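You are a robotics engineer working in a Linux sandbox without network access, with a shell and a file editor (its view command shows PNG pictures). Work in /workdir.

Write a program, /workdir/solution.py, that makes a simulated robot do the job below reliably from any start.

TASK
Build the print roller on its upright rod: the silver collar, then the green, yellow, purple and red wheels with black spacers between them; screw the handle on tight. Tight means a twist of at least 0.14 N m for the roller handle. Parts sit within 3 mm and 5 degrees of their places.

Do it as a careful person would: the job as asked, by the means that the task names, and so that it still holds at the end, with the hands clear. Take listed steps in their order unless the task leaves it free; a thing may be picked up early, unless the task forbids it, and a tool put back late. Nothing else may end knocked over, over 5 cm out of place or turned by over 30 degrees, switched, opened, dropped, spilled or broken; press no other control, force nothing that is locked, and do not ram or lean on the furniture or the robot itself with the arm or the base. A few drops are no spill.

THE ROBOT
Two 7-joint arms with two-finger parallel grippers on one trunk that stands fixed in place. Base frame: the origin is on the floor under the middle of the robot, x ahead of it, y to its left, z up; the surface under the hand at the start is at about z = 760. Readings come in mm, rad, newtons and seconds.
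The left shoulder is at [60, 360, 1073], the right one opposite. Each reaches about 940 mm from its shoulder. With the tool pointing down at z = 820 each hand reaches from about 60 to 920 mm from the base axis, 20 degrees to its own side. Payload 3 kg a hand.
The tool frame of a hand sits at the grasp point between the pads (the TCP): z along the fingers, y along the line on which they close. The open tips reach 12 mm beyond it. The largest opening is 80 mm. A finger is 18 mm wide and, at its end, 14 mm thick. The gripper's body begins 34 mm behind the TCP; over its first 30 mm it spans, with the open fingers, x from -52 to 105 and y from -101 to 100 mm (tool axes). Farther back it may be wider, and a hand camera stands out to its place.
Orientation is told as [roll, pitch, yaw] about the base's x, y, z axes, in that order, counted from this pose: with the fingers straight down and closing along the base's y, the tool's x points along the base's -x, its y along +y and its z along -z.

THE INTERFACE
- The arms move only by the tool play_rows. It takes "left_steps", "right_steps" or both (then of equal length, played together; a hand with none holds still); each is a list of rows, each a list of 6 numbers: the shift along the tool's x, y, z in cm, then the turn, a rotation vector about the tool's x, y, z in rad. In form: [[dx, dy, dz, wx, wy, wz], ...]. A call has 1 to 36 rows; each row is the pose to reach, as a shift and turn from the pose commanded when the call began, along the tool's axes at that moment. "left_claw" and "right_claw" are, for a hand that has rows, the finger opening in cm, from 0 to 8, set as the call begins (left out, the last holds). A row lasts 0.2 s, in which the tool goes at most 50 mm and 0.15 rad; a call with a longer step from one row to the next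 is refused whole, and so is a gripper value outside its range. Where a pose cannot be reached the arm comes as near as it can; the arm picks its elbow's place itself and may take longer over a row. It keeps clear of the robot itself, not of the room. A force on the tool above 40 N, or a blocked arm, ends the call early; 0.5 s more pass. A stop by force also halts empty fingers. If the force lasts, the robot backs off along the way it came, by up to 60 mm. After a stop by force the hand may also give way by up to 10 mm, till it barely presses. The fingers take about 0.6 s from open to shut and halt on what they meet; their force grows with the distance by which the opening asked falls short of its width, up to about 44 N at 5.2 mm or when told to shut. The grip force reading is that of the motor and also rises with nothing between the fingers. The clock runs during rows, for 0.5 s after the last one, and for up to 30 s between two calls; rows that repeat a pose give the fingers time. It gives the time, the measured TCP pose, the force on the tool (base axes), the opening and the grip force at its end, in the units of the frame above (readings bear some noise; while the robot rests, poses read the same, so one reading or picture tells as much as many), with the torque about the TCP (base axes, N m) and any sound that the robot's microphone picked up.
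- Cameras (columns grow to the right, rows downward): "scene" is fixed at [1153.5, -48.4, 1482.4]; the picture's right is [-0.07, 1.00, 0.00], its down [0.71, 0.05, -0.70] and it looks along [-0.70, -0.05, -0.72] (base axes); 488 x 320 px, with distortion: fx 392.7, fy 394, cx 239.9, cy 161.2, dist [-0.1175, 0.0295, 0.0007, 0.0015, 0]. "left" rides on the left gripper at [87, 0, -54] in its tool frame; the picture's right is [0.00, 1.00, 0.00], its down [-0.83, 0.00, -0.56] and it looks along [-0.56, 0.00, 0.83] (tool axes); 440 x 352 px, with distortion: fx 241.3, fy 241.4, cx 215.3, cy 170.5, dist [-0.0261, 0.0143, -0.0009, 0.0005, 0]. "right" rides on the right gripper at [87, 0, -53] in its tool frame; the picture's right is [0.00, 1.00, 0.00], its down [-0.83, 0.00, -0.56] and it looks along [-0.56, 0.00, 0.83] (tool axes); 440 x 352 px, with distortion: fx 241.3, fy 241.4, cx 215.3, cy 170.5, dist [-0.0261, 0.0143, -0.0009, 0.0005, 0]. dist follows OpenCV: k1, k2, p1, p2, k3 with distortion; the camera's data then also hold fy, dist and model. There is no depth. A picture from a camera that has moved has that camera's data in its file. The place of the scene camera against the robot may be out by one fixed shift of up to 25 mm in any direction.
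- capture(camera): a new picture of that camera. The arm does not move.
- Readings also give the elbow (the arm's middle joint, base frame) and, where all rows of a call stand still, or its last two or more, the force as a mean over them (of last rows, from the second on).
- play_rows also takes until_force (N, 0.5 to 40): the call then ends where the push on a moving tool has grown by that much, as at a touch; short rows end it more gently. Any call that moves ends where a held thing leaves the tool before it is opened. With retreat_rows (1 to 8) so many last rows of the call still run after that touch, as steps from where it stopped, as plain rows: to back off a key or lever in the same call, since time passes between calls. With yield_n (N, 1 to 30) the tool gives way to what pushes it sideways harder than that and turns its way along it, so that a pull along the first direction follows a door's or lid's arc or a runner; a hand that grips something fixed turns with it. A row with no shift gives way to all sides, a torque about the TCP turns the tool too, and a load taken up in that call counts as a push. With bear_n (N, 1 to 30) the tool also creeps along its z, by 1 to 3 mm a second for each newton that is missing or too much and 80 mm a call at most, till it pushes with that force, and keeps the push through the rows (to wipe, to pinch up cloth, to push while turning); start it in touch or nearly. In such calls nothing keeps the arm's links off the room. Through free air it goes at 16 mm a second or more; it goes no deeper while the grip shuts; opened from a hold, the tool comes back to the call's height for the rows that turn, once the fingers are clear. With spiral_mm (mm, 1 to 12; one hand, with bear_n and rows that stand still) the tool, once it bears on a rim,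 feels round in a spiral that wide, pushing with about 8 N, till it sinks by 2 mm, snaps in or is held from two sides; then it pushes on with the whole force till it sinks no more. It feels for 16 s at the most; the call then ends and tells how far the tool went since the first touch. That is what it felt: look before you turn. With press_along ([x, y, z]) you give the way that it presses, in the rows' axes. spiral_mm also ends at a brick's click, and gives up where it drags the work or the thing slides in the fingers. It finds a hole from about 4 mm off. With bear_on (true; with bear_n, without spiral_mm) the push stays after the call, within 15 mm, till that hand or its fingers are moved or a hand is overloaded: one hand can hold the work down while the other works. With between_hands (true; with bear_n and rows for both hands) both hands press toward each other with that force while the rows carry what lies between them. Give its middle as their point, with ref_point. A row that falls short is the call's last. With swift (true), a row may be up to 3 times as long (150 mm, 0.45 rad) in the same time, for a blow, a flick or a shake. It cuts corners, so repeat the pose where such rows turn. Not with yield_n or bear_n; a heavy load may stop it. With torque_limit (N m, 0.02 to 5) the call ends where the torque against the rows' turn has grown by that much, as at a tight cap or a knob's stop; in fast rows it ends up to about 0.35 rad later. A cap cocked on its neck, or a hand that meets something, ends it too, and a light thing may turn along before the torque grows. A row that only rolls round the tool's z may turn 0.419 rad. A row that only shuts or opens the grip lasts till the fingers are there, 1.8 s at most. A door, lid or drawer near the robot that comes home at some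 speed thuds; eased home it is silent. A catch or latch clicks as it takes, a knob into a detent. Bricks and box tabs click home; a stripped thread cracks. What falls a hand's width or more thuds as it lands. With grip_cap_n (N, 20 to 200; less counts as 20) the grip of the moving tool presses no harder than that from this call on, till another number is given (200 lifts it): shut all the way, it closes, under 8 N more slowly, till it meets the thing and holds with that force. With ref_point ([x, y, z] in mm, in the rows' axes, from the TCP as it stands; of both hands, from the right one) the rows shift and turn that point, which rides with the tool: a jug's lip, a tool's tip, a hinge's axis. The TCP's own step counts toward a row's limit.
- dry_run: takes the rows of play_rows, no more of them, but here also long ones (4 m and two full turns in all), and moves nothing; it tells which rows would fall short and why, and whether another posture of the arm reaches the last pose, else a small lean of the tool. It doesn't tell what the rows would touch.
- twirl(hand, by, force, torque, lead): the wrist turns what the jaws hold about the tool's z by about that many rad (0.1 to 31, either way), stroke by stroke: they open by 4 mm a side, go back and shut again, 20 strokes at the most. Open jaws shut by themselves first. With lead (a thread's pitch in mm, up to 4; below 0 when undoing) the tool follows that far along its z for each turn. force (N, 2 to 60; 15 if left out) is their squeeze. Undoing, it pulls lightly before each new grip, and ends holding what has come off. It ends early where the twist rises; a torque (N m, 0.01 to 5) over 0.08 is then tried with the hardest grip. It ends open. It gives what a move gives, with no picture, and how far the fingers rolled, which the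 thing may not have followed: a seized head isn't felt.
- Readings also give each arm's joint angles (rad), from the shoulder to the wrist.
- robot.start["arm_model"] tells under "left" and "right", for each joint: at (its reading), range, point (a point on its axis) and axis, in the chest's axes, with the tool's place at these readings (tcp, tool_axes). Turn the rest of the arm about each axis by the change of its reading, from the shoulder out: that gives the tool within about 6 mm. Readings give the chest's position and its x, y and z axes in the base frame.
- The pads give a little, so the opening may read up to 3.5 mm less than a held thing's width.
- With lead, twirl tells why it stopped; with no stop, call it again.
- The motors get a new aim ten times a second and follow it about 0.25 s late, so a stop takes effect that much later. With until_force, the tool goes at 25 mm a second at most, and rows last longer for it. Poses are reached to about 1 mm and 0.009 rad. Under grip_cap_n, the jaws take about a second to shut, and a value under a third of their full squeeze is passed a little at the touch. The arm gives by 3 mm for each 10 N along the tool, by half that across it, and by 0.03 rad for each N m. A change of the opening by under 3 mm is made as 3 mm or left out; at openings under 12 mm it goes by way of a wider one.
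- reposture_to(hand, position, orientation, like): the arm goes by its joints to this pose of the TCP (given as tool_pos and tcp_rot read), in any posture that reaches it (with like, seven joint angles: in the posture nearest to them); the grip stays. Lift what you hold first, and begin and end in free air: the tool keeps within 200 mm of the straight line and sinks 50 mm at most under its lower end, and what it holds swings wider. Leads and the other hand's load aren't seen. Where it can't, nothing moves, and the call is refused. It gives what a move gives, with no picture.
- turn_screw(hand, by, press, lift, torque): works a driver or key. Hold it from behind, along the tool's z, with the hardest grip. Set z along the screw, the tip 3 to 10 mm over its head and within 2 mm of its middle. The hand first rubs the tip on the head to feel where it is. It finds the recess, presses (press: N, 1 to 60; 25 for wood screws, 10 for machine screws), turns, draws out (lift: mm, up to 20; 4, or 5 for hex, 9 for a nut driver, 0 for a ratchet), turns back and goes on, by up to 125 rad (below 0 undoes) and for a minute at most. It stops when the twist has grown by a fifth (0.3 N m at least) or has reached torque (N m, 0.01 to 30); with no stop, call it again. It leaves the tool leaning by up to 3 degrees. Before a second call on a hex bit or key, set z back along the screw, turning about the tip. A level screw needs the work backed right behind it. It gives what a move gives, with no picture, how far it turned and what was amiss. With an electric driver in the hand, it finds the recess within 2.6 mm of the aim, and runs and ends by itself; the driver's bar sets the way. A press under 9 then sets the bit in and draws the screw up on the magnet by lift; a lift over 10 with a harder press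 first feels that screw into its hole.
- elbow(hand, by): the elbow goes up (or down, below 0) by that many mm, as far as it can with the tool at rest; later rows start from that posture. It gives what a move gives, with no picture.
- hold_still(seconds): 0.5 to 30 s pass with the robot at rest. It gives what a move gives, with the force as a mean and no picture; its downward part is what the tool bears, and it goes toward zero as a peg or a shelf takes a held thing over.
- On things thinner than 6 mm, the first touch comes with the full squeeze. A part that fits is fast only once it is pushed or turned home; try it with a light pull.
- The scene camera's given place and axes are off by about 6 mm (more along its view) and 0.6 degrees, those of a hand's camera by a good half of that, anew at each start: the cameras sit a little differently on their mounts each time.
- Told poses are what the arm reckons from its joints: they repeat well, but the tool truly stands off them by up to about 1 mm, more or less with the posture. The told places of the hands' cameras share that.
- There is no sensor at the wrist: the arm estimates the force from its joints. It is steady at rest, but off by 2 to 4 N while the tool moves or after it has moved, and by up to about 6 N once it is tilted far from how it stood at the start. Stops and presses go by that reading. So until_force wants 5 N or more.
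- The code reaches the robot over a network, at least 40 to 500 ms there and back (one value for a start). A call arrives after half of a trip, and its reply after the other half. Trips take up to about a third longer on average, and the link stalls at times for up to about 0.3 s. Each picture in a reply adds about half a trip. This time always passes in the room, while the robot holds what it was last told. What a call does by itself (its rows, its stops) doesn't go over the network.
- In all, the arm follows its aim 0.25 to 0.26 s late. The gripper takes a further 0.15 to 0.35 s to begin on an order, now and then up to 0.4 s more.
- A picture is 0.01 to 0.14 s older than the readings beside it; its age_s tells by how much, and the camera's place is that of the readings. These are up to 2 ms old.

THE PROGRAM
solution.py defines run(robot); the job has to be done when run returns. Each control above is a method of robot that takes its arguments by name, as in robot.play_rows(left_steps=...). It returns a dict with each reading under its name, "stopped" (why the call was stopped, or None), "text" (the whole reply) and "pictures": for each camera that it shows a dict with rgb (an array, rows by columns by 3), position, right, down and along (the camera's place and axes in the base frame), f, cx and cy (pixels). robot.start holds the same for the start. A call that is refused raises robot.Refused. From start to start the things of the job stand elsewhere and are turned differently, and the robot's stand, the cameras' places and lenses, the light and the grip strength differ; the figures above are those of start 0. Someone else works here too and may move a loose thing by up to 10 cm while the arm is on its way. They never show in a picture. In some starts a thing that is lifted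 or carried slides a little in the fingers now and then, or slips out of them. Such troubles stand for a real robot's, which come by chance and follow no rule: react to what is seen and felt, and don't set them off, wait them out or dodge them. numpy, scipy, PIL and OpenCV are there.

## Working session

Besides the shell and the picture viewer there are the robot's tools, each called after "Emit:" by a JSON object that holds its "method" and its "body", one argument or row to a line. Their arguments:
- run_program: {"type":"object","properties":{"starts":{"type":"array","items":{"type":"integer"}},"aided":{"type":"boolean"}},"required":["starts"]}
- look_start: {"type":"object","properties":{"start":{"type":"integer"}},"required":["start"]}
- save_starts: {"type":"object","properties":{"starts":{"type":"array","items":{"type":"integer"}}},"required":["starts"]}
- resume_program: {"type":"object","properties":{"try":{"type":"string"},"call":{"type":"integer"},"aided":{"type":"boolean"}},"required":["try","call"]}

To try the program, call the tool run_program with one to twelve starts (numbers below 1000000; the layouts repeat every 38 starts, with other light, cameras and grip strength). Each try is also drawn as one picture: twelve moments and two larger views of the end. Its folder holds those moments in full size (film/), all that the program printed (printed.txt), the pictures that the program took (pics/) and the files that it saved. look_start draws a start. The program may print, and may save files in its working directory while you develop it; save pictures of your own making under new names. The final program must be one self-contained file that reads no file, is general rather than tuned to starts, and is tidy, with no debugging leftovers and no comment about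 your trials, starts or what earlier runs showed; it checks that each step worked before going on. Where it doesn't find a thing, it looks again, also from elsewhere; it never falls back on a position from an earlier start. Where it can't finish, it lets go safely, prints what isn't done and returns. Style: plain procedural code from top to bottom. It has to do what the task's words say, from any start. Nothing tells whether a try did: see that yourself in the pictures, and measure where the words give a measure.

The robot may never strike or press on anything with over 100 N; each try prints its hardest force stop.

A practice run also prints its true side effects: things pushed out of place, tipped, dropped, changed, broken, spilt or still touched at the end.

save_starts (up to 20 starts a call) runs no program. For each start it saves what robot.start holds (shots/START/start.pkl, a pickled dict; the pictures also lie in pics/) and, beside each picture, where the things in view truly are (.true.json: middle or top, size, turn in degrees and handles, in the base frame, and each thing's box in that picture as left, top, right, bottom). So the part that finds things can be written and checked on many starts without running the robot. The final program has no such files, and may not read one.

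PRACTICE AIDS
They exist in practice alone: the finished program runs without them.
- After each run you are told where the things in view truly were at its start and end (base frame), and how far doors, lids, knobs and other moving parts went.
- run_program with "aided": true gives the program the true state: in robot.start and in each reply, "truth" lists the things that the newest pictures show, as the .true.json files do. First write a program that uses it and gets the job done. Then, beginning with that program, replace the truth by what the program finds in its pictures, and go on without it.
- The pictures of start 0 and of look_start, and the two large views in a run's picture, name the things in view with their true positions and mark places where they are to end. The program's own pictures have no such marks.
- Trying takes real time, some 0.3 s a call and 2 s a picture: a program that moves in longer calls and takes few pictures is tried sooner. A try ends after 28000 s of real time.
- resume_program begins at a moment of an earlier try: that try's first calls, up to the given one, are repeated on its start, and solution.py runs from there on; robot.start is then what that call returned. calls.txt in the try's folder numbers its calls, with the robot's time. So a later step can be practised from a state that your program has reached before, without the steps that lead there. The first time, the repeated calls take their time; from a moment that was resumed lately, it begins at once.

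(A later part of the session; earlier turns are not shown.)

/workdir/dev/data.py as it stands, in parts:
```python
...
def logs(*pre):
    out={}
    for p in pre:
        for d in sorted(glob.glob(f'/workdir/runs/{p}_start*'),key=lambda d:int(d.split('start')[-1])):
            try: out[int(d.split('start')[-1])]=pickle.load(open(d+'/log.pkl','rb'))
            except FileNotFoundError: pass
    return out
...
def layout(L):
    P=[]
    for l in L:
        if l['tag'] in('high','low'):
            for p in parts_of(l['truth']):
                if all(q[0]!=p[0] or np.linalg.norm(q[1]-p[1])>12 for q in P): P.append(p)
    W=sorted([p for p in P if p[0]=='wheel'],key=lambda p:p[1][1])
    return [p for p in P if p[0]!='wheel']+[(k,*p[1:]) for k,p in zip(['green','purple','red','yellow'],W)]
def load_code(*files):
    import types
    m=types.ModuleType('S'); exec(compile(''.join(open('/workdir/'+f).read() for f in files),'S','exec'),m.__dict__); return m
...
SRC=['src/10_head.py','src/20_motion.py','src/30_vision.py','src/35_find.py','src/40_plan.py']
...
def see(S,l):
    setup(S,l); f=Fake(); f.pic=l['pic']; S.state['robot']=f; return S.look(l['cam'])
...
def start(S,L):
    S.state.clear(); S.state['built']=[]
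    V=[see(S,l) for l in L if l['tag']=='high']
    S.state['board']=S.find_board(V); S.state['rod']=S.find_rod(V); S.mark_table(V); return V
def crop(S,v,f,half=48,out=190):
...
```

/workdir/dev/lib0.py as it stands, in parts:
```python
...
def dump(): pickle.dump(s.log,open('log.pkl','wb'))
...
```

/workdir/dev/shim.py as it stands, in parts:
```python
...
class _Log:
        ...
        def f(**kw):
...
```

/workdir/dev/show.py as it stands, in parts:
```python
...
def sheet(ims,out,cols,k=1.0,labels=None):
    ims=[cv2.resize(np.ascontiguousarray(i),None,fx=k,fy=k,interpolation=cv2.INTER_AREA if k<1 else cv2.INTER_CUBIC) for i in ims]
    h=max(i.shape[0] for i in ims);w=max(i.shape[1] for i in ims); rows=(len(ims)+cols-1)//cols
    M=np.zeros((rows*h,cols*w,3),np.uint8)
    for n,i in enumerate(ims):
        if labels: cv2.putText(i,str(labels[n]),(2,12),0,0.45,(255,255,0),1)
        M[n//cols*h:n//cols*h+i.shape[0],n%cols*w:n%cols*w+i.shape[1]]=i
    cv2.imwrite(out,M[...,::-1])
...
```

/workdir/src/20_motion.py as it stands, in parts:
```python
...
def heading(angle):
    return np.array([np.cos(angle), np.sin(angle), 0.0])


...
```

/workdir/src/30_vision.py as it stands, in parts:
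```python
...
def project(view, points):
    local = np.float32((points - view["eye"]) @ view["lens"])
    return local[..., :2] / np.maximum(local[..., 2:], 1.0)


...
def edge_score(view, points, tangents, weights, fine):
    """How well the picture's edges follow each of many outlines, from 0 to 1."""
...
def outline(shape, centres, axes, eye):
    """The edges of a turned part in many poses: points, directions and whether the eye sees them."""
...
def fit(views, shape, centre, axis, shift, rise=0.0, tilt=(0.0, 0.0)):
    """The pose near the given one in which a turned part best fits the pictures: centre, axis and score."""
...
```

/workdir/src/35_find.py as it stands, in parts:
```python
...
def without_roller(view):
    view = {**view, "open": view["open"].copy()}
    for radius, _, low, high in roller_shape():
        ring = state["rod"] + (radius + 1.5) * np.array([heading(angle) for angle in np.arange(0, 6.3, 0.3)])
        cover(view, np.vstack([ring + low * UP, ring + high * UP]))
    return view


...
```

```bash
cd /workdir; cat src/40_plan.py dev/aided_main.py dev/shim.py dev/data.py dev/build.sh
```

```text
# ---------------------------------------------------------------- planning grips

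def box_points(x, y, z, spacing=7.0):
    grid = np.meshgrid(*[np.linspace(a, b, int((b - a) / spacing) + 2) for a, b in (x, y, z)], indexing="ij")
    on_face = np.any([np.isin(g, span) for g, span in zip(grid, (x, y, z))], axis=0)
    return np.stack([g[on_face] for g in grid], axis=1)


def finger_points(low, high):
    """The room that both fingers sweep between two openings, in the tool's frame."""
    one = np.vstack([box_points((-9, 9), (low / 2, high / 2 + 14), (-5, 12), 5),
                     box_points((-10, 10), (low / 2 + 6, high / 2 + 21), (-16, -12), 5),
                     box_points((-11, 11), (low / 2 + 8, high / 2 + 27), (-34, -24), 5)])
    return np.vstack([one, one * [1, -1, 1]])


BODY = np.vstack([box_points((-21, 21), (-102, 102), (-70, -34), 10), box_points((-30, 30), (-102, 102), (-115, -75), 15),
                  box_points((-52, -28), (-16, 16), (-78, -41)), box_points((73, 106), (-15, 15), (-83, -48)),
                  box_points((25, 75), (-5, 5), (-92, -70)), box_points((-48, 48), (-95, 95), (-170, -115), 20),
                  box_points((-58, 58), (-58, 58), (-290, -170), 20)])


def extent(part):
    """How far a part reaches below, and above, its middle."""
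    radius, length = SIZE[part["kind"]]
    radius = 17.0 if part["kind"] == "handle" else radius
    upright = abs(part["axis"][2])
    return length / 2 * upright + radius * np.sqrt(max(0.0, 1 - upright ** 2))


def obstacles(around, without=None, stack_top=None):
    """Everything near a point, as layers: (height, map of the level distance to what is that high)."""
    corner = np.round(around[:2]) - 300
    heights = cv2.warpAffine(state["ground"], np.float32([[1, 0, state["corner"][1] - corner[1]],
                                                          [0, 1, state["corner"][0] - corner[0]]]),
                             (600, 600), flags=cv2.INTER_NEAREST, borderValue=TABLE)
    rod = state["rod"]
    posts = [(rod, HOLDER_RADIUS, HOLDER_TOP), (rod, 18, FLANGE_TOP), (rod, 7, ROD_TOP)]
    stack_top = stack_top or state["stack_top"]
    if stack_top > FLANGE_TOP:
        posts.append((rod, 29, stack_top))
    for part in state["parts"]:
        if part is not without:
            radius, length = SIZE[part["kind"]]
            ends = np.linspace(-28, 28, 9) if part["kind"] == "handle" else [0]
            posts += [(part["centre"] + t * part["axis"], max(radius, 17 * (t < 0)), part["centre"][2] + extent(part))
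                      for t in ends]
    for centre, radius, top in posts:
        top = BOARD + 10 * np.ceil((top - BOARD - 2) / 10) if top < FLANGE_TOP - 40 else top
        disc = cv2.circle(np.zeros_like(heights), np.round(centre[1::-1] - corner[::-1]).astype(int), round(radius),
                          float(top), -1)
        heights = np.maximum(heights, disc)
    return corner, [(top, cv2.distanceTransform((heights < top).astype(np.uint8), cv2.DIST_L2, 5))
                    for top in np.unique(np.r_[TABLE, np.unique(heights)])]


def clearance(room, points, graze=1.0):
    """The least distance of the points from the obstacles. Height over table and board counts graze times."""
    corner, layers = room
    i, j = np.clip(np.round(points[:, :2] - corner).astype(int), 0, 599).T
    return min(np.maximum(distance[i, j] - 1, (points[:, 2] - top) * (graze if top <= BOARD else 1)).min()
               for top, distance in layers)


def hand_clearance(room, pose, fingers):
    axes = tool_axes(*pose[3:])
    return min(clearance(room, pose[:3] + fingers @ axes.T, 12), clearance(room, pose[:3] + BODY @ axes.T, 1.5))


def pad_contact(part, pose):
    """The length of the part's side that lies on the pads."""
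    length = SIZE[part["kind"]][1]
    line = part["centre"] + np.linspace(-0.45, 0.45, 40)[:, None] * length * part["axis"]
    x, _, z = ((line - pose[:3]) @ tool_axes(*pose[3:])).T
    return 0.9 * length * np.mean((np.abs(x) < 8.5) & (z > -5) & (z < 11.5))


def plan_grip(part, pitches, hands=SIDE, stack_top=None):
    """The best way to take a disc across its rim: a dict with hand, pose, opening and clearance, or None."""
    radius, centre = SIZE[part["kind"]][0], part["centre"]
    room = obstacles(centre, part, stack_top)
    best = None
    for pitch in pitches:
        tip = 12 * np.cos(pitch) + 9 * abs(np.sin(pitch))
        levels = {max(centre[2] - 9, centre[2] - extent(part) + 1.2, TABLE + 1.2), max(centre[2] - 9, BOARD + 1.2)}
        aside = [0.0] if part["axis"][2] > 0.99 else [-4.0, 0.0, 4.0]
        for yaw in np.radians(np.arange(-180, 180, 8)):
            skew = abs(tool_axes(yaw, pitch)[:, 1] @ part["axis"])
            if skew > 0.25:
                continue
            for pose in [np.r_[(centre + by * heading(yaw))[:2], level + tip, yaw, pitch] for level in levels for by in aside]:
                contact = pad_contact(part, pose)
                choices = []
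                for hand in hands:
                    turned = np.r_[pose[:3], nearest_yaw(hand, pose), pitch]
                    spare = spare_reach(hand, turned)
                    if wrist_allows(hand, turned) and spare > 8:
                        choices.append((min(spare, 60) / 15 + np.tanh(SIDE[hand] * centre[1] / 80)
                                        - abs(turned[3] - outward_yaw(hand, pose)), hand, turned))
                if contact < 3.5 or not choices:
                    continue
                ease, hand, pose = max(choices, key=lambda choice: choice[0])
                for play_room in (20, 10):
                    opening = min(80.0, 2 * radius + play_room)
                    clear = hand_clearance(room, pose, finger_points(2 * radius, opening))
                    score = ease + 6 * np.log(np.clip(clear, 0.1, 14)) + min(contact, 8) + play_room / 5 - 12 * skew
                    if clear > 1.5 and (best is None or score > best["score"]):
                        best = {"hand": hand, "pose": pose, "opening": opening, "clear": clear, "score": score}
                    if clear > 12:
                        break
    return best


def nearest_yaw(hand, pose):
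    """The pose's yaw, counted the way round that lies in the middle of the wrist's range."""
    middle = bearing(hand, pose) - SIDE[hand] * 0.8
    return middle + wrap(pose[3] - middle)

def snap(hand,tag):
    state['robot'].tag=tag
    return state['robot'].capture(camera=hand)['pictures'][hand]
def truths(name): return [t for t in state['robot'].truth if t['name']==name]
NAME={'collar':'collar','spacer':'spacer ring','handle':'roller handle'}
def true_near(kind,p):
    t=min(truths(NAME.get(kind,'print wheel')),key=lambda t:np.linalg.norm(np.array(t['centre'])-p)); return t
def true_part(kind,t):
    c=np.array(t['centre']); axis=UP.copy()
    if t['tilt']>3 and kind!='handle':
        d=c-(state['rod']-[70,0,0]); e=np.abs(d[:2])-[118,280]; k=int(np.argmax(e)); o=np.zeros(3); o[k]=np.sign(d[k])
        axis=UP*np.cos(np.radians(t['tilt']))+o*np.sin(np.radians(t['tilt']))
    return dict(kind=kind,centre=c,axis=axis)
def begin(robot):
    state.update(robot=robot,arms=robot.start['arm_model'],chest=robot.start['chest position'],stack_top=FLANGE_TOP)
    take_readings(robot.start)
def survey():
    seen={}
    for hand in SIDE:
        p=np.array([600,SIDE[hand]*230,1120.]); travel(hand,np.r_[p,-SIDE[hand]*np.radians(180),np.radians(34)]); snap(hand,'high')
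        for t in state['robot'].truth: seen[t['name'],tuple(t.get('centre',[]))]=t
    allt=list(seen.values())
    rod=np.array([t for t in allt if t['name']=='roller rod'][0]['centre']); rod[2]=ROD_TOP; state['rod']=rod
    for hand in SIDE:
        for dy in (80,300):
            p=np.array([rod[0]-100,rod[1]+SIDE[hand]*dy,1000. if dy<100 else 960.])
            move(hand,np.r_[p,-SIDE[hand]*np.radians(180) if hand=='left' and bearing(hand,p)<0.1 or hand=='right' and bearing(hand,p)>-0.1 else outward_yaw(hand,p),np.radians(34)]); snap(hand,'low')
        park(hand)
    state['corner']=np.round(rod[:2])-[400,650]
    g=np.full((800,1300),TABLE,np.float32); g[400-188:400+48,650-280:650+280]=BOARD; g[400+90:,650-230:650+100]=TABLE+42; g[400+70:,650-230:650-150]=TABLE+42; state['ground']=g
    parts=[]
    def uniq(name):
        L=[]
        for t in allt:
            if t['name']==name and all(np.linalg.norm(np.subtract(t['centre'],u['centre']))>8 for u in L): L.append(t)
        return L
    for kind,t in zip(['green','purple','red','yellow'],sorted(uniq('print wheel'),key=lambda t:t['centre'][1])): parts.append(true_part(kind,t))
    for kind in('collar','spacer'): parts+=[true_part(kind,t) for t in uniq(NAME[kind])]
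    h=true_part('handle',uniq('roller handle')[0]); h['axis']=np.array([0,1.,0]); parts.append(h)
    state['parts']=parts
def fetch(part,pitches):
    for attempt in range(4):
        g=plan_grip(part,pitches)
        print(part,g and {k:(np.round(v,2) if k!='hand' else v) for k,v in g.items()})
        hand=g['hand']; park(OTHER[hand])
        travel(hand,shifted(g['pose'],UP*45),claw=g['opening']); snap(hand,'pre '+part['kind'])
        t=true_near(part['kind'],part['centre'])
        if np.linalg.norm(t['centre']-part['centre'])>2: print('MOVED',t); part.update(true_part(part['kind'],t)); continue
        settle(hand,shifted(g['pose'],UP*25))
        stop=slide(hand,UP*(g['pose'][2]-pose_of(hand)[2]),step=12,until_force=7); snap(hand,'down '+part['kind'])
        t=true_near(part['kind'],part['centre'])
        if np.linalg.norm(t['centre']-part['centre'])>2: print('MOVED late',t); part.update(true_part(part['kind'],t)); continue
        gap=set_jaws(hand,0); slide(hand,UP*40); print('gap',gap,state[hand]['gap'])
        if state[hand]['gap']>20: return hand
def stack():
    for kind in ORDER:
        part=min([p for p in state['parts'] if p['kind']==kind],key=lambda p:np.linalg.norm(p['centre']-state['rod']))
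        if part['axis'][2]<0.99 or not plan_grip(part,[LEAN]):
            hand=fetch(part,np.radians([-15,0,15,30])); snap(hand,'held '+kind); t=true_near(kind,pose_of(hand)[:3]); print(t)
            room=obstacles(state['rod']-[100,0,0],part)
            spots=[state['rod']*[1,1,0]+[dx,dy,BOARD+1] for dx in range(-150,-60,10) for dy in range(-200,200,10)]
            spot=max(spots,key=lambda s:min(clearance((room[0],room[1][2:]),s[None]-UP*50),70)-0.02*np.linalg.norm(s-part['centre']))
            ax=state[hand]['axes'].T@part['axis']; pitch=np.clip(np.arctan2(ax[0],-ax[2]),-0.26,0.7)
            goal=np.r_[spot[:2],BOARD+45,outward_yaw(hand,spot),pitch]; travel(hand,goal); slide(hand,-UP*35,step=6,until_force=6)
            set_jaws(hand,2*SIZE[kind][0]+20); slide(hand,UP*45); snap(hand,'set '+kind); t=true_near(kind,spot); print(t); part.update(true_part(kind,t))
        hand=fetch(part,[LEAN]); rod=state['rod']; yaw=outward_yaw(hand,rod)
        over=np.r_[rod[:2],ROD_TOP+26,yaw,LEAN]
        travel(hand,shifted(over,45*heading(yaw))); snap(hand,'nadir '+kind)
        t=true_near(kind,pose_of(hand)[:3]); off=pose_of(hand)[:3]-t['centre']; print(t,off)
        if np.linalg.norm(off)>20: print('LOST'); return
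        H=SIZE[kind][1]
        over[:3]=rod+off+UP*(H/2+6); move(hand,shifted(over,UP*6)); settle(hand,over); snap(hand,'over '+kind)
        stop=slide(hand,-UP*18,step=5,until_force=6)
        if stop: print('MISSED'); slide(hand,UP*10); return
        z=max(ROD_TOP-30,state['stack_top']+1+max(H/2+off[2],15))
        slide(hand,UP*(z-pose_of(hand)[2]),step=10,until_force=8); snap(hand,'on '+kind)
        set_jaws(hand,2*SIZE[kind][0]+20); move(hand,shifted(over,UP*10),shifted(over,45*heading(yaw))); snap(hand,'after '+kind)
        state['stack_top']+=H; state['parts']=[p for p in state['parts'] if p is not part]
        print(true_near(kind,np.r_[rod[:2],state['stack_top']-H/2]),truths('roller rod'))
def look_handle():
    part=state['parts'][-1]; c=part['centre']; hand='left' if c[1]>0 else 'right'; park(OTHER[hand])
    travel(hand,np.r_[c[:2]-[45,0],900,outward_yaw(hand,c),LEAN],claw=80); snap(hand,'handle')
def run(robot):
    robot.verbose=False
    begin(robot); survey(); stack(); look_handle()


# ---- development only
import pickle as _pk, time as _tm
class _Log:
    def __init__(s,robot):
        s.r=robot; s.Refused=robot.Refused; s.start=robot.start; s.log=[]; s.truth=robot.start.get('truth'); s.last=robot.start; s.tag=''; s.verbose=True; s.n=0
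        for c,p in robot.start.get('pictures',{}).items(): s.log.append(dict(tag='start',cam=c,pic=dict(p),truth=s.truth,read=s._read(robot.start)))
    def _read(s,r): return {k:v for k,v in r.items() if k not in('pictures','truth','arm_model','text')}
    def __getattr__(s,name):
        def f(**kw):
            s.n+=1
            r=getattr(s.r,name)(**kw)
            if r.get('truth'): s.truth=r['truth']
            if name=='capture':
                c=kw['camera']; s.log.append(dict(tag=s.tag,n=s.n,cam=c,pic=dict(r['pictures'][c]),truth=r.get('truth'),read=s._read(s.last)))
            elif name!='dry_run':
                s.last=r
                h=kw.get('hand') or ('left' if 'left_steps' in kw else 'right')
                extra=[l[:150] for l in r['text'].split('\n') if l.split(':')[0] not in r or l.startswith(('fingers','strokes','sound'))]
                extra=[l for l in extra if not l.startswith('stopped')]
                if s.verbose or r['stopped'] or extra:
                    print('  #%d t%.0f'%(s.n,r['clock']),name[:5],h[0],r[h+'_tool_pos'],r[h+'_tcp_rot'],'F',r[h+'_ft_force'],'Tz',r[h+'_wrist_torque'][2],'gap',r[h+'_finger_gap'],(r['stopped'] or '')[:110],extra or '')
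            return r
        return f
_run=run
def run(robot):
    robot=_Log(robot); t0=_tm.time()
    try: _run(robot)
    finally:
        _pk.dump(robot.log,open('log.pkl','wb')); print('real %.0f s, cpu %.0f s, %d pictures'%(_tm.time()-t0,_tm.process_time(),len(robot.log)))
import pickle,glob,re,numpy as np,sys
sys.path.insert(0,'/workdir'); sys.path.insert(0,'/workdir/dev')
from show import sheet
def logs(*pre):
    out={}
    for p in pre:
        for d in sorted(glob.glob(f'/workdir/runs/{p}_start*'),key=lambda d:int(d.split('start')[-1])):
            try: out[int(d.split('start')[-1])]=pickle.load(open(d+'/log.pkl','rb'))
            except FileNotFoundError: pass
    return out
def parts_of(truth):
    out=[]; W=sorted([t for t in truth if t['name']=='print wheel'],key=lambda t:t['centre'][1])
    for t in truth:
        k={'collar':'collar','spacer ring':'spacer','roller handle':'handle','print wheel':'wheel'}.get(t['name'])
        if k: out.append((k,np.array(t['centre']),t['tilt']))
    return out
def rod_of(L):
    return next(np.array(t['centre']) for l in L for t in l['truth'] or [] if t['name']=='roller rod')
def layout(L):
    P=[]
    for l in L:
        if l['tag'] in('high','low'):
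            for p in parts_of(l['truth']):
                if all(q[0]!=p[0] or np.linalg.norm(q[1]-p[1])>12 for q in P): P.append(p)
    W=sorted([p for p in P if p[0]=='wheel'],key=lambda p:p[1][1])
    return [p for p in P if p[0]!='wheel']+[(k,*p[1:]) for k,p in zip(['green','purple','red','yellow'],W)]
def load_code(*files):
    import types
    m=types.ModuleType('S'); exec(compile(''.join(open('/workdir/'+f).read() for f in files),'S','exec'),m.__dict__); return m
def setup(S,l):
    S.take_readings(l['read'])
def calib(S,L):
    S.state.clear(); out=[]
    for l in L:
        if l['tag']=='high': setup(S,l); out.append(S.calibrate(l['cam'],l['pic']))
    return out
SRC=['src/10_head.py','src/20_motion.py','src/30_vision.py','src/35_find.py','src/40_plan.py']
class Fake:
    def capture(s,camera): return {'pictures':{camera:s.pic}}
def see(S,l):
    setup(S,l); f=Fake(); f.pic=l['pic']; S.state['robot']=f; return S.look(l['cam'])
def draw(S,v,parts,k=2):
    import cv2
    im=cv2.resize((v['rgb']*255*(0.6+0.4*v['open'][...,None])).astype(np.uint8),None,fx=k,fy=k,interpolation=cv2.INTER_CUBIC)
    for p in parts:
        P,t,w=S.outline(p.get('shape') or S.SHAPE[p['kind']],p['centre'][None],p['axis'][None],v['eye'])
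        for u in (S.project(v,P[w])+0.5)*k: cv2.circle(im,(int(u[0]),int(u[1])),0 if k<3 else 1,(255,0,255),-1)
        u=S.project(v,p['centre'])*k; cv2.putText(im,'%s %.2f'%(p['kind'][:2],p['score']),(int(u[0])+10,int(u[1])),0,0.45,(255,255,255),1)
    return im
def start(S,L):
    S.state.clear(); S.state['built']=[]
    V=[see(S,l) for l in L if l['tag']=='high']
    S.state['board']=S.find_board(V); S.state['rod']=S.find_rod(V); S.mark_table(V); return V
def crop(S,v,f,half=48,out=190):
    import cv2
    u=S.project(v,f['centre']); r=half*241/np.linalg.norm(v['eye']-f['centre']); k=out/2/r
    M=np.float32([[k,0,out/2-k*u[0]],[0,k,out/2-k*u[1]]])
    im=(np.clip(cv2.warpAffine(v['rgb']*(0.6+0.4*v['open'][...,None]),M,(out,out),flags=cv2.INTER_CUBIC),0,1)*255).astype(np.uint8)
    P,t,w=S.outline(f.get('shape') or S.SHAPE[f['kind']],f['centre'][None],f['axis'][None],v['eye'])
    for q in (S.project(v,P[w])-u)*k+out/2: cv2.circle(im,(int(round(q[0])),int(round(q[1]))),0,(255,0,255),-1); 
    return im
#!/bin/bash
cd /workdir; cat "$@" > solution.py; python3 -c "import solution"
```

```bash
cd /workdir; cat /tmp/det.py /tmp/hv.py; cat dev/collect.py dev/exp_main.py; cat shots/14/pics/*scene*.true.json | head -c 3000
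```

```text
import sys,time; sys.path.insert(0,'/workdir/dev')
from data import *
import cv2; cv2.setNumThreads(1)
from multiprocessing import Pool
S=load_code(*SRC); D=logs('016','017')
def job(s):
    L=D[s]; t0=time.time(); V=start(S,L); rod=rod_of(L); P=layout(L); rows=[]
    msg='%d board %s %.2f rod %s %.2f'%(s,(S.state['board'][0]-rod[:2]+[70,0]).round(1),np.degrees(S.state['board'][1]),(S.state['rod']-rod)[:2].round(1),S.fit(V,S.roller_shape(),S.state['rod'],S.UP,1.)[2])
    for i,l in enumerate(L):
        if l['tag'] not in('high','low'): continue
        v=see(S,l)
        for f in S.find_parts(v,S.SIZE):
            m=[(np.linalg.norm((c-f['centre'])[:2]),j) for j,(k,c,t) in enumerate(P) if k==f['kind']]; e,j=min(m)
            rows.append((s,i,l['tag'],f,e,j,P[j]))
    return msg+' t %.0f'%(time.time()-t0),rows,P
if __name__=='__main__':
    R=Pool(2).map(job,list(D)); pickle.dump(R,open('/tmp/det.pkl','wb'))
    for msg,rows,P in R:
        print(msg,'| best true:',' '.join('%s%.2f/%d'%(k[0],max([r[3]['score'] for r in rows if r[5]==j and r[4]<7]+[0]),len([r for r in rows if r[5]==j and r[4]<7])) for j,(k,c,t) in enumerate(P)),'| false:',' '.join('%s%.2f'%(r[3]['kind'][0],r[3]['score']) for r in sorted([r for r in rows if r[4]>=7],key=lambda r:-r[3]['score'])[:5]))
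import sys,time; sys.path.insert(0,'/workdir/dev')
from data import *
S=load_code(*SRC); D=logs('016','017'); R=pickle.load(open('/tmp/det.pkl','rb')); ims=[];lab=[]; fi=[];fl=[]
F=sorted([r for _,rows,_ in R for r in rows if r[4]>=7],key=lambda r:-r[3]['score']-0.1*(r[3]['kind']!='collar'))[:8]
for (msg,rows,P),(s,L) in zip(R,D.items()):
    start(S,L); r=max([r for r in rows if r[3]['kind']=='handle' and r[4]<7],key=lambda r:r[3]['score'])
    ims.append(crop(S,see(S,L[r[1]]),r[3],out=220)); lab.append('%d %s %.2f e%.1f'%(s,r[2],r[3]['score'],r[4]))
    l=[l for l in L if l['tag']=='pre handle'][0]; v=see(S,l); f=S.fit_loose(S.without_roller(v),'handle',r[3]['centre'],r[3]['axis'],3.)
    c=[p for p in parts_of(l['truth']) if p[0]=='handle'][0]
    ims.append(crop(S,v,f,out=220)); lab.append('%.2f %s %.0f/%.0f'%(f['score'],(f['centre']-c[1]).round().astype(int),np.degrees(np.arccos(f['axis'][2])),c[2]))
    for q in F:
        if q[0]==s: fi.append(crop(S,see(S,L[q[1]]),q[3],out=220)); fl.append('%d %s %s %.2f'%(s,q[2],q[3]['kind'],q[3]['score']))
sheet(ims+fi,'/tmp/m1.png',8,1,lab+fl)

def survey():
    seen={}
    for hand in SIDE:
        p=np.array([560,SIDE[hand]*200,1120.]); travel(hand,np.r_[p,-SIDE[hand]*np.pi,np.radians(34)]); snap(hand,'high')
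        for t in state['robot'].truth: seen[t['name'],tuple(t.get('centre',[]))]=t
    allt=list(seen.values())
    rod=np.array([t for t in allt if t['name']=='roller rod'][0]['centre']); rod[2]=ROD_TOP; state['rod']=rod
    park('right')
    for hand in SIDE:
        yaw=outward_yaw(hand,rod)
        travel(hand,np.r_[rod[:2]+45*heading(yaw)[:2],998,yaw,LEAN],1000); snap(hand,'rod')
        for dy in (90,300):
            p=np.array([rod[0]-140,rod[1]+SIDE[hand]*dy,1000.])
            move(hand,np.r_[p,-SIDE[hand]*np.pi,np.radians(34)]); snap(hand,'low')
            for t in state['robot'].truth: seen[t['name'],tuple(t.get('centre',[]))]=t
        park(hand)
    allt=list(seen.values())
    state['corner']=np.round(rod[:2])-[400,650]
    g=np.full((800,1300),TABLE,np.float32); g[400-188:400+48,650-280:650+280]=BOARD; g[400+90:,650-230:650+100]=TABLE+42; g[400+70:,650-230:650-150]=TABLE+42; state['ground']=g
    parts=[]
    def uniq(name):
        L=[]
        for t in allt:
            if t['name']==name and all(np.linalg.norm(np.subtract(t['centre'],u['centre']))>8 for u in L): L.append(t)
        return L
    for kind,t in zip(['green','purple','red','yellow'],sorted(uniq('print wheel'),key=lambda t:t['centre'][1])): parts.append(true_part(kind,t))
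    for kind in('collar','spacer'): parts+=[true_part(kind,t) for t in uniq(NAME[kind])]
    h=true_part('handle',uniq('roller handle')[0]); h['axis']=np.array([0,1.,0]); parts.append(h)
    state['parts']=parts
def run(robot):
    robot.verbose=False
    begin(robot); survey(); rng=np.random.default_rng(int(abs(state['parts'][0]['centre']).sum()))
    todo=[state['parts'][rng.integers(4)]]+state['parts'][4:]
    todo.sort(key=lambda p:p['centre'][1])
    for part in todo:
        c=part['centre']; hand='left' if c[1]>0 else 'right'
        g=None if part['kind']=='handle' else plan_grip(part,[LEAN]) if part['axis'][2]>0.99 else None
        if g: hand=g['hand']; goal=shifted(g['pose'],UP*45)
        else:
            yaw=outward_yaw(hand,c); goal=np.r_[c[:2]+45*heading(yaw)[:2],870 if np.linalg.norm((c+45*heading(yaw)-state['rod'])[:2])>170 else 995,yaw,LEAN]
        park(OTHER[hand]); print(part['kind'],bool(g),travel(hand,goal,1000,claw=g['opening'] if g else 80)); snap(hand,'pre '+part['kind'])

import pickle
def snap(hand,tag):
    state['robot'].tag=tag
    return state['robot'].capture(camera=hand)['pictures'][hand]
def tr(*names):
    for t in state['robot'].truth:
        if t['name'] in names: print('   ',t['name'],t['centre'],t['yaw'],t['tilt'],t['foot_top_z'])
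def true(name): return np.array([t for t in state['robot'].truth if t['name']==name][0]['centre'])
def begin(robot,yaws):
    state.update(robot=robot,arms={h:{'point':[[60,360*SIDE[h],0]]} for h in SIDE},chest=[0,0,1073.1],stack_top=959)
    for h in SIDE: state[h]={'pose':np.r_[0,0,0,yaws[h],0]}
    take_readings(robot.start)
def joints(h): print('    q',state['reply'][h+'_joint angles'],state['reply'][h+'_elbow'])
{"time_s": 0.0, "things": [{"name": "collar", "centre": [585.0, -145.0, 774.0], "size": [38.0, 38.0, 10.0], "yaw": -90.0, "tilt": 0, "foot_top_z": [769.0, 779.0], "box": [198, 230, 215, 246]}, {"name": "print wheel", "centre": [695.0, -150.0, 779.0], "size": [53.0, 53.0, 20.0], "yaw": -90.0, "tilt": 0, "foot_top_z": [769.0, 789.0], "box": [219, 258, 248, 285]}, {"name": "spacer ring", "centre": [561.0, -41.0, 774.0], "size": [28.0, 28.0, 10.0], "yaw": -103.0, "tilt": 0, "foot_top_z": [769.0, 779.0], "box": [233, 207, 244, 218]}, {"name": "print wheel", "centre": [690.0, 250.0, 779.0], "size": [53.0, 53.0, 20.0], "yaw": -90.0, "tilt": 0, "foot_top_z": [769.0, 789.0], "box": [351, 182, 374, 202]}, {"name": "spacer ring", "centre": [527.0, 93.0, 774.0], "size": [28.0, 28.0, 10.0], "yaw": 176.0, "tilt": 0, "foot_top_z": [769.0, 779.0], "box": [267, 179, 279, 189]}, {"name": "print wheel", "centre": [713.0, -51.0, 779.0], "size": [53.0, 53.0, 20.0], "yaw": -89.0, "tilt": 0, "foot_top_z": [769.0, 789.0], "box": [265, 242, 292, 267]}, {"name": "spacer ring", "centre": [747.0, 104.0, 772.0], "size": [28.0, 28.0, 10.0], "yaw": 88.0, "tilt": 38, "foot_top_z": [759.0, 785.0], "box": [335, 226, 348, 239]}, {"name": "print wheel", "centre": [685.0, 160.0, 779.0], "size": [53.0, 53.0, 20.0], "yaw": -90.0, "tilt": 0, "foot_top_z": [769.0, 789.0], "box": [325, 196, 349, 216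]}, {"name": "roller handle", "centre": [576.0, 13.0, 784.0], "size": [34.0, 34.0, 70.0], "yaw": -145.0, "tilt": 94, "foot_top_z": [765.0, 803.0], "box": [245, 196, 277, 213]}, {"name": "roller rod", "centre": [695.0, 50.0, 870.0], "size": [34.0, 34.0, 203.0], "yaw": -90.0, "tilt": 0, "foot_top_z": [769.0, 972.0], "box": [302, 155, 320, 224]}, {"name": "roller work board", "centre": [625.0, 50.0, 782.0], "size": [560.0, 236.0, 45.0], "yaw": -90.0, "tilt": 0, "foot_top_z": [760.0, 805.0], "box": [155, 152, 397, 314]}, {"name": "wide flat paintbrush", "centre": [813.0, -70.0, 794.0], "size": [187.0, 9.0, 8.0], "yaw": 65.0, "tilt": 1, "foot_top_z": [788.0, 800.0], "box": [257, 278, 354, 297]}, {"name": "spare mixing cup", "centre": [860.0, -255.0, 775.0], "size": [85.0, 85.0, 30.0], "yaw": -50.0, "tilt": 0, "foot_top_z": [760.0, 790.0]}]}
```

View /workdir/start0/pics/000_scene.png

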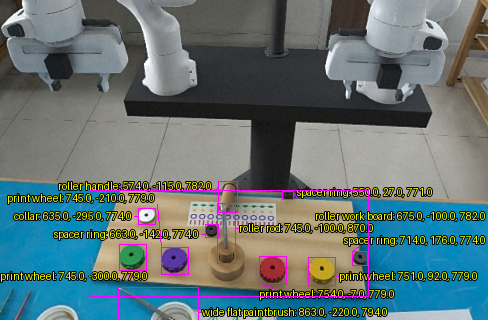

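```bash
cd /workdir; cat dev/show.py; cat > /tmp/h1.py <<'E'
import sys,time; sys.path.insert(0,'/workdir/dev')
from data import *
import cv2
S=load_code(*SRC); D=logs('016','017'); ims=[];lab=[]
for s,L in D.items():
    start(S,L)
    l=[l for l in L if l['tag']=='pre handle'][0]; v=see(S,l)
    t=[t for t in l['truth'] if t['name']=='roller handle'][0]
    c=np.array(t['centre']); u=S.project(v,c); r=50*241/np.linalg.norm(v['eye']-c); out=300; k=out/2/r
    M=np.float32([[k,0,out/2-k*u[0]],[0,k,out/2-k*u[1]]])
    ims.append((np.clip(cv2.warpAffine(v['rgb'],M,(out,out),flags=cv2.INTER_CUBIC),0,1)*255).astype(np.uint8)); lab.append('%d y%d t%d z%d r%d'%(s,t['yaw'],t['tilt'],c[2],np.linalg.norm(v['eye']-c)))
sheet(ims,'/tmp/m1.png',4,1,lab)
E
python3 /tmp/h1.py
```

```text
import sys,pickle,cv2,numpy as np,glob
def sheet(ims,out,cols,k=1.0,labels=None):
    ims=[cv2.resize(np.ascontiguousarray(i),None,fx=k,fy=k,interpolation=cv2.INTER_AREA if k<1 else cv2.INTER_CUBIC) for i in ims]
    h=max(i.shape[0] for i in ims);w=max(i.shape[1] for i in ims); rows=(len(ims)+cols-1)//cols
    M=np.zeros((rows*h,cols*w,3),np.uint8)
    for n,i in enumerate(ims):
        if labels: cv2.putText(i,str(labels[n]),(2,12),0,0.45,(255,255,0),1)
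        M[n//cols*h:n//cols*h+i.shape[0],n%cols*w:n%cols*w+i.shape[1]]=i
    cv2.imwrite(out,M[...,::-1])
def load(run): return pickle.load(open(glob.glob(f'/workdir/runs/{run}*')[0]+'/log.pkl','rb'))
if __name__=='__main__':
    L=load(sys.argv[1]); cols=int(sys.argv[2]); k=float(sys.argv[3]); sel=sys.argv[4:]
    idx=[i for i,l in enumerate(L) if any((s.isdigit() and int(s)==i) or (not s.isdigit() and l['tag'].startswith(s)) for s in sel)]
    sheet([L[i]['pic']['rgb'] for i in idx],'/tmp/m1.png',cols,k,['%d %s'%(i,L[i]['tag']) for i in idx])
```

View /tmp/m1.png

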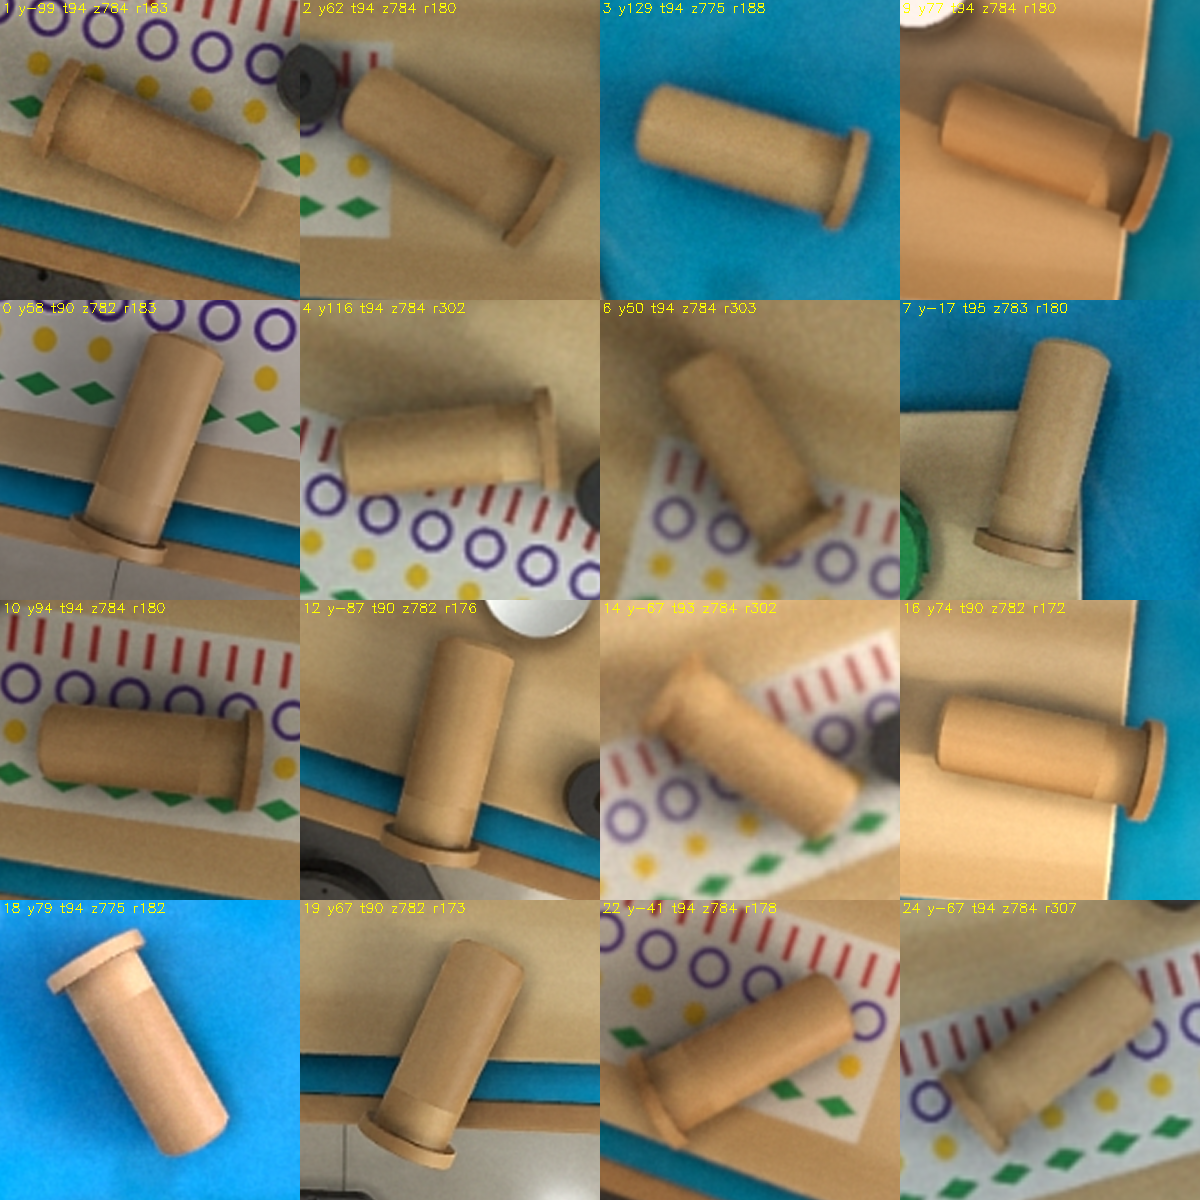

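```bash
cd /workdir; cat > /tmp/h2.py <<'E'
import sys,time; sys.path.insert(0,'/workdir/dev')
from data import *
import cv2
S=load_code(*SRC); D=logs('016','017'); ims=[];lab=[]
IT=[]
for s,L in D.items():
    start(S,L)
    l=[l for l in L if l['tag']=='pre handle'][0]; v=S.without_roller(see(S,l))
    t=[t for t in l['truth'] if t['name']=='roller handle'][0]
    c=np.array(t['centre']); tl=np.radians(t['tilt'])
    sh=[(17,4.3,-35,-31),(13,0,-31,34)]
    best=max((S.fit([v],sh,c,S.heading(a)*np.sin(tl)+S.UP*np.cos(tl),1.0,0.5,(0.12,0.01)) for a in np.arange(0,6.28,0.26)),key=lambda f:f[2])
    print(s,(best[0]-c).round(1),np.degrees(np.arctan2(best[1][1],best[1][0])).round(),best[2].round(2))
    IT.append([s,v,c,best[0],best[1]])
def shape(p): return [(p[0],4.3,p[1],p[2]),(p[3],0,p[2],p[4])]
p=np.array([17,-35,-31,13,34.])
def sc(p): return np.mean([S.edge_score(v,*S.outline(shape(p),c[None],a[None],v['eye']),1)[0] for s,v,c0,c,a in IT])
for it in range(4):
    for k in range(len(p)):
        ds=np.arange(-1.5,1.6,0.25); vals=[sc(p+d*np.eye(len(p))[k]) for d in ds]; p[k]+=ds[np.argmax(vals)]
    for i in IT: i[3],i[4],_=S.fit([i[1]],shape(p),i[3],i[4],0.7,0.3,(0.02,0.005))
    print(p,sc(p))
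for s,v,c0,c,a in IT:
    ims.append(crop(S,v,dict(centre=c,axis=a,shape=shape(p)),out=300)); lab.append('%d %s'%(s,(c-c0).round(1)))
sheet(ims,'/tmp/m1.png',4,1,lab)
pickle.dump({i[0]:(i[3],i[4]) for i in IT},open('/tmp/handles.pkl','wb'))
E
python3 /tmp/h2.py
```

```text
1 [ 0.6 -0.4 -0. ] -98.0 0.5
2 [-0.1  0.4  0. ] 62.0 0.51
3 [0.1 0.4 0. ] 57.0 0.77
9 [ 0.2  0.2 -0.1] 76.0 0.58
0 [1.4 0.1 0.1] -8.0 0.57
4 [-0.  -1.1  0. ] 94.0 0.34
6 [-0.8  0.  -0.1] 48.0 0.44
7 [-0.4  0.3  0. ] -16.0 0.64
10 [-0.3  0.4 -0.1] 94.0 0.65
12 [ 0.6 -0.4 -0.1] 4.0 0.57
14 [-0.7 -0.4 -0.1] -147.0 0.35
16 [-0.6  0.8 -0.2] 85.0 0.66
18 [ 0.5  0.4 -0. ] -176.0 0.78
19 [-0.2  0.5  0. ] -21.0 0.58
22 [-1.2  1.  -0. ] -42.0 0.46
24 [-0.1  0.3 -0. ] -66.0 0.4
[ 15.75 -35.5  -31.    13.    33.75] 0.5884281422066846
[ 15.75 -35.5  -31.    13.    33.75] 0.5894337721513335
[ 15.75 -35.5  -31.    13.    33.75] 0.5897705599435161
[ 15.75 -35.5  -31.    13.    33.75] 0.590813665017603
```

View /tmp/m1.png

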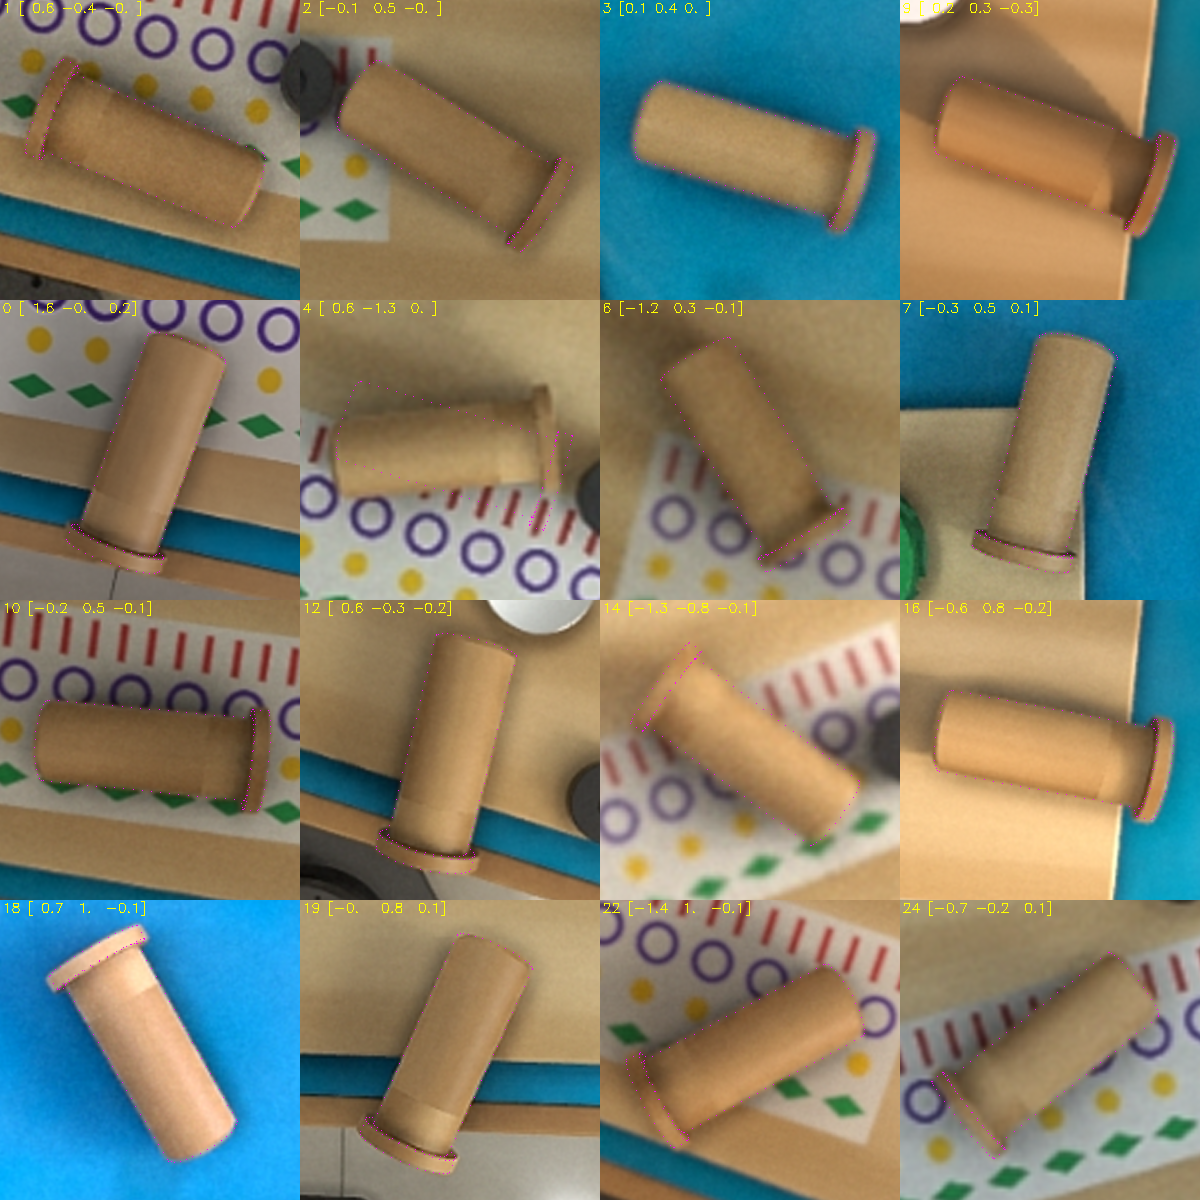

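```bash
cd /workdir; cat > /tmp/h1.py <<'E'
import sys,time; sys.path.insert(0,'/workdir/dev')
from data import *
import cv2
S=load_code(*SRC); D=logs('016','017'); ims=[];lab=[]
for s,L in D.items():
    start(S,L)
    ls=[l for l in L if l['tag']=='pre handle']
    c=[p for p in layout(L) if p[0]=='handle'][0][1]
    lows=[l for l in L if l['tag']=='low']; 
    ls.append(min(lows,key=lambda l:np.linalg.norm(l['pic']['position']-c)))
    for l in ls:
        v=see(S,l)
        u=S.project(v,c); r=55*241/np.linalg.norm(v['eye']-c); out=160; k=out/2/r
        M=np.float32([[k,0,out/2-k*u[0]],[0,k,out/2-k*u[1]]])
        ims.append((np.clip(cv2.warpAffine(v['rgb'],M,(out,out),flags=cv2.INTER_CUBIC),0,1)*255).astype(np.uint8)); lab.append('%d'%s)
        t=(np.clip((cv2.warpAffine(v['tint'],M,(out,out))+0.02)/0.14,0,1)*255).astype(np.uint8); ims.append(np.dstack([t]*3)); lab.append('')
sheet(ims,'/tmp/m1.png',8,1,lab)
E
python3 /tmp/h1.py
```

```text
(no output)
```

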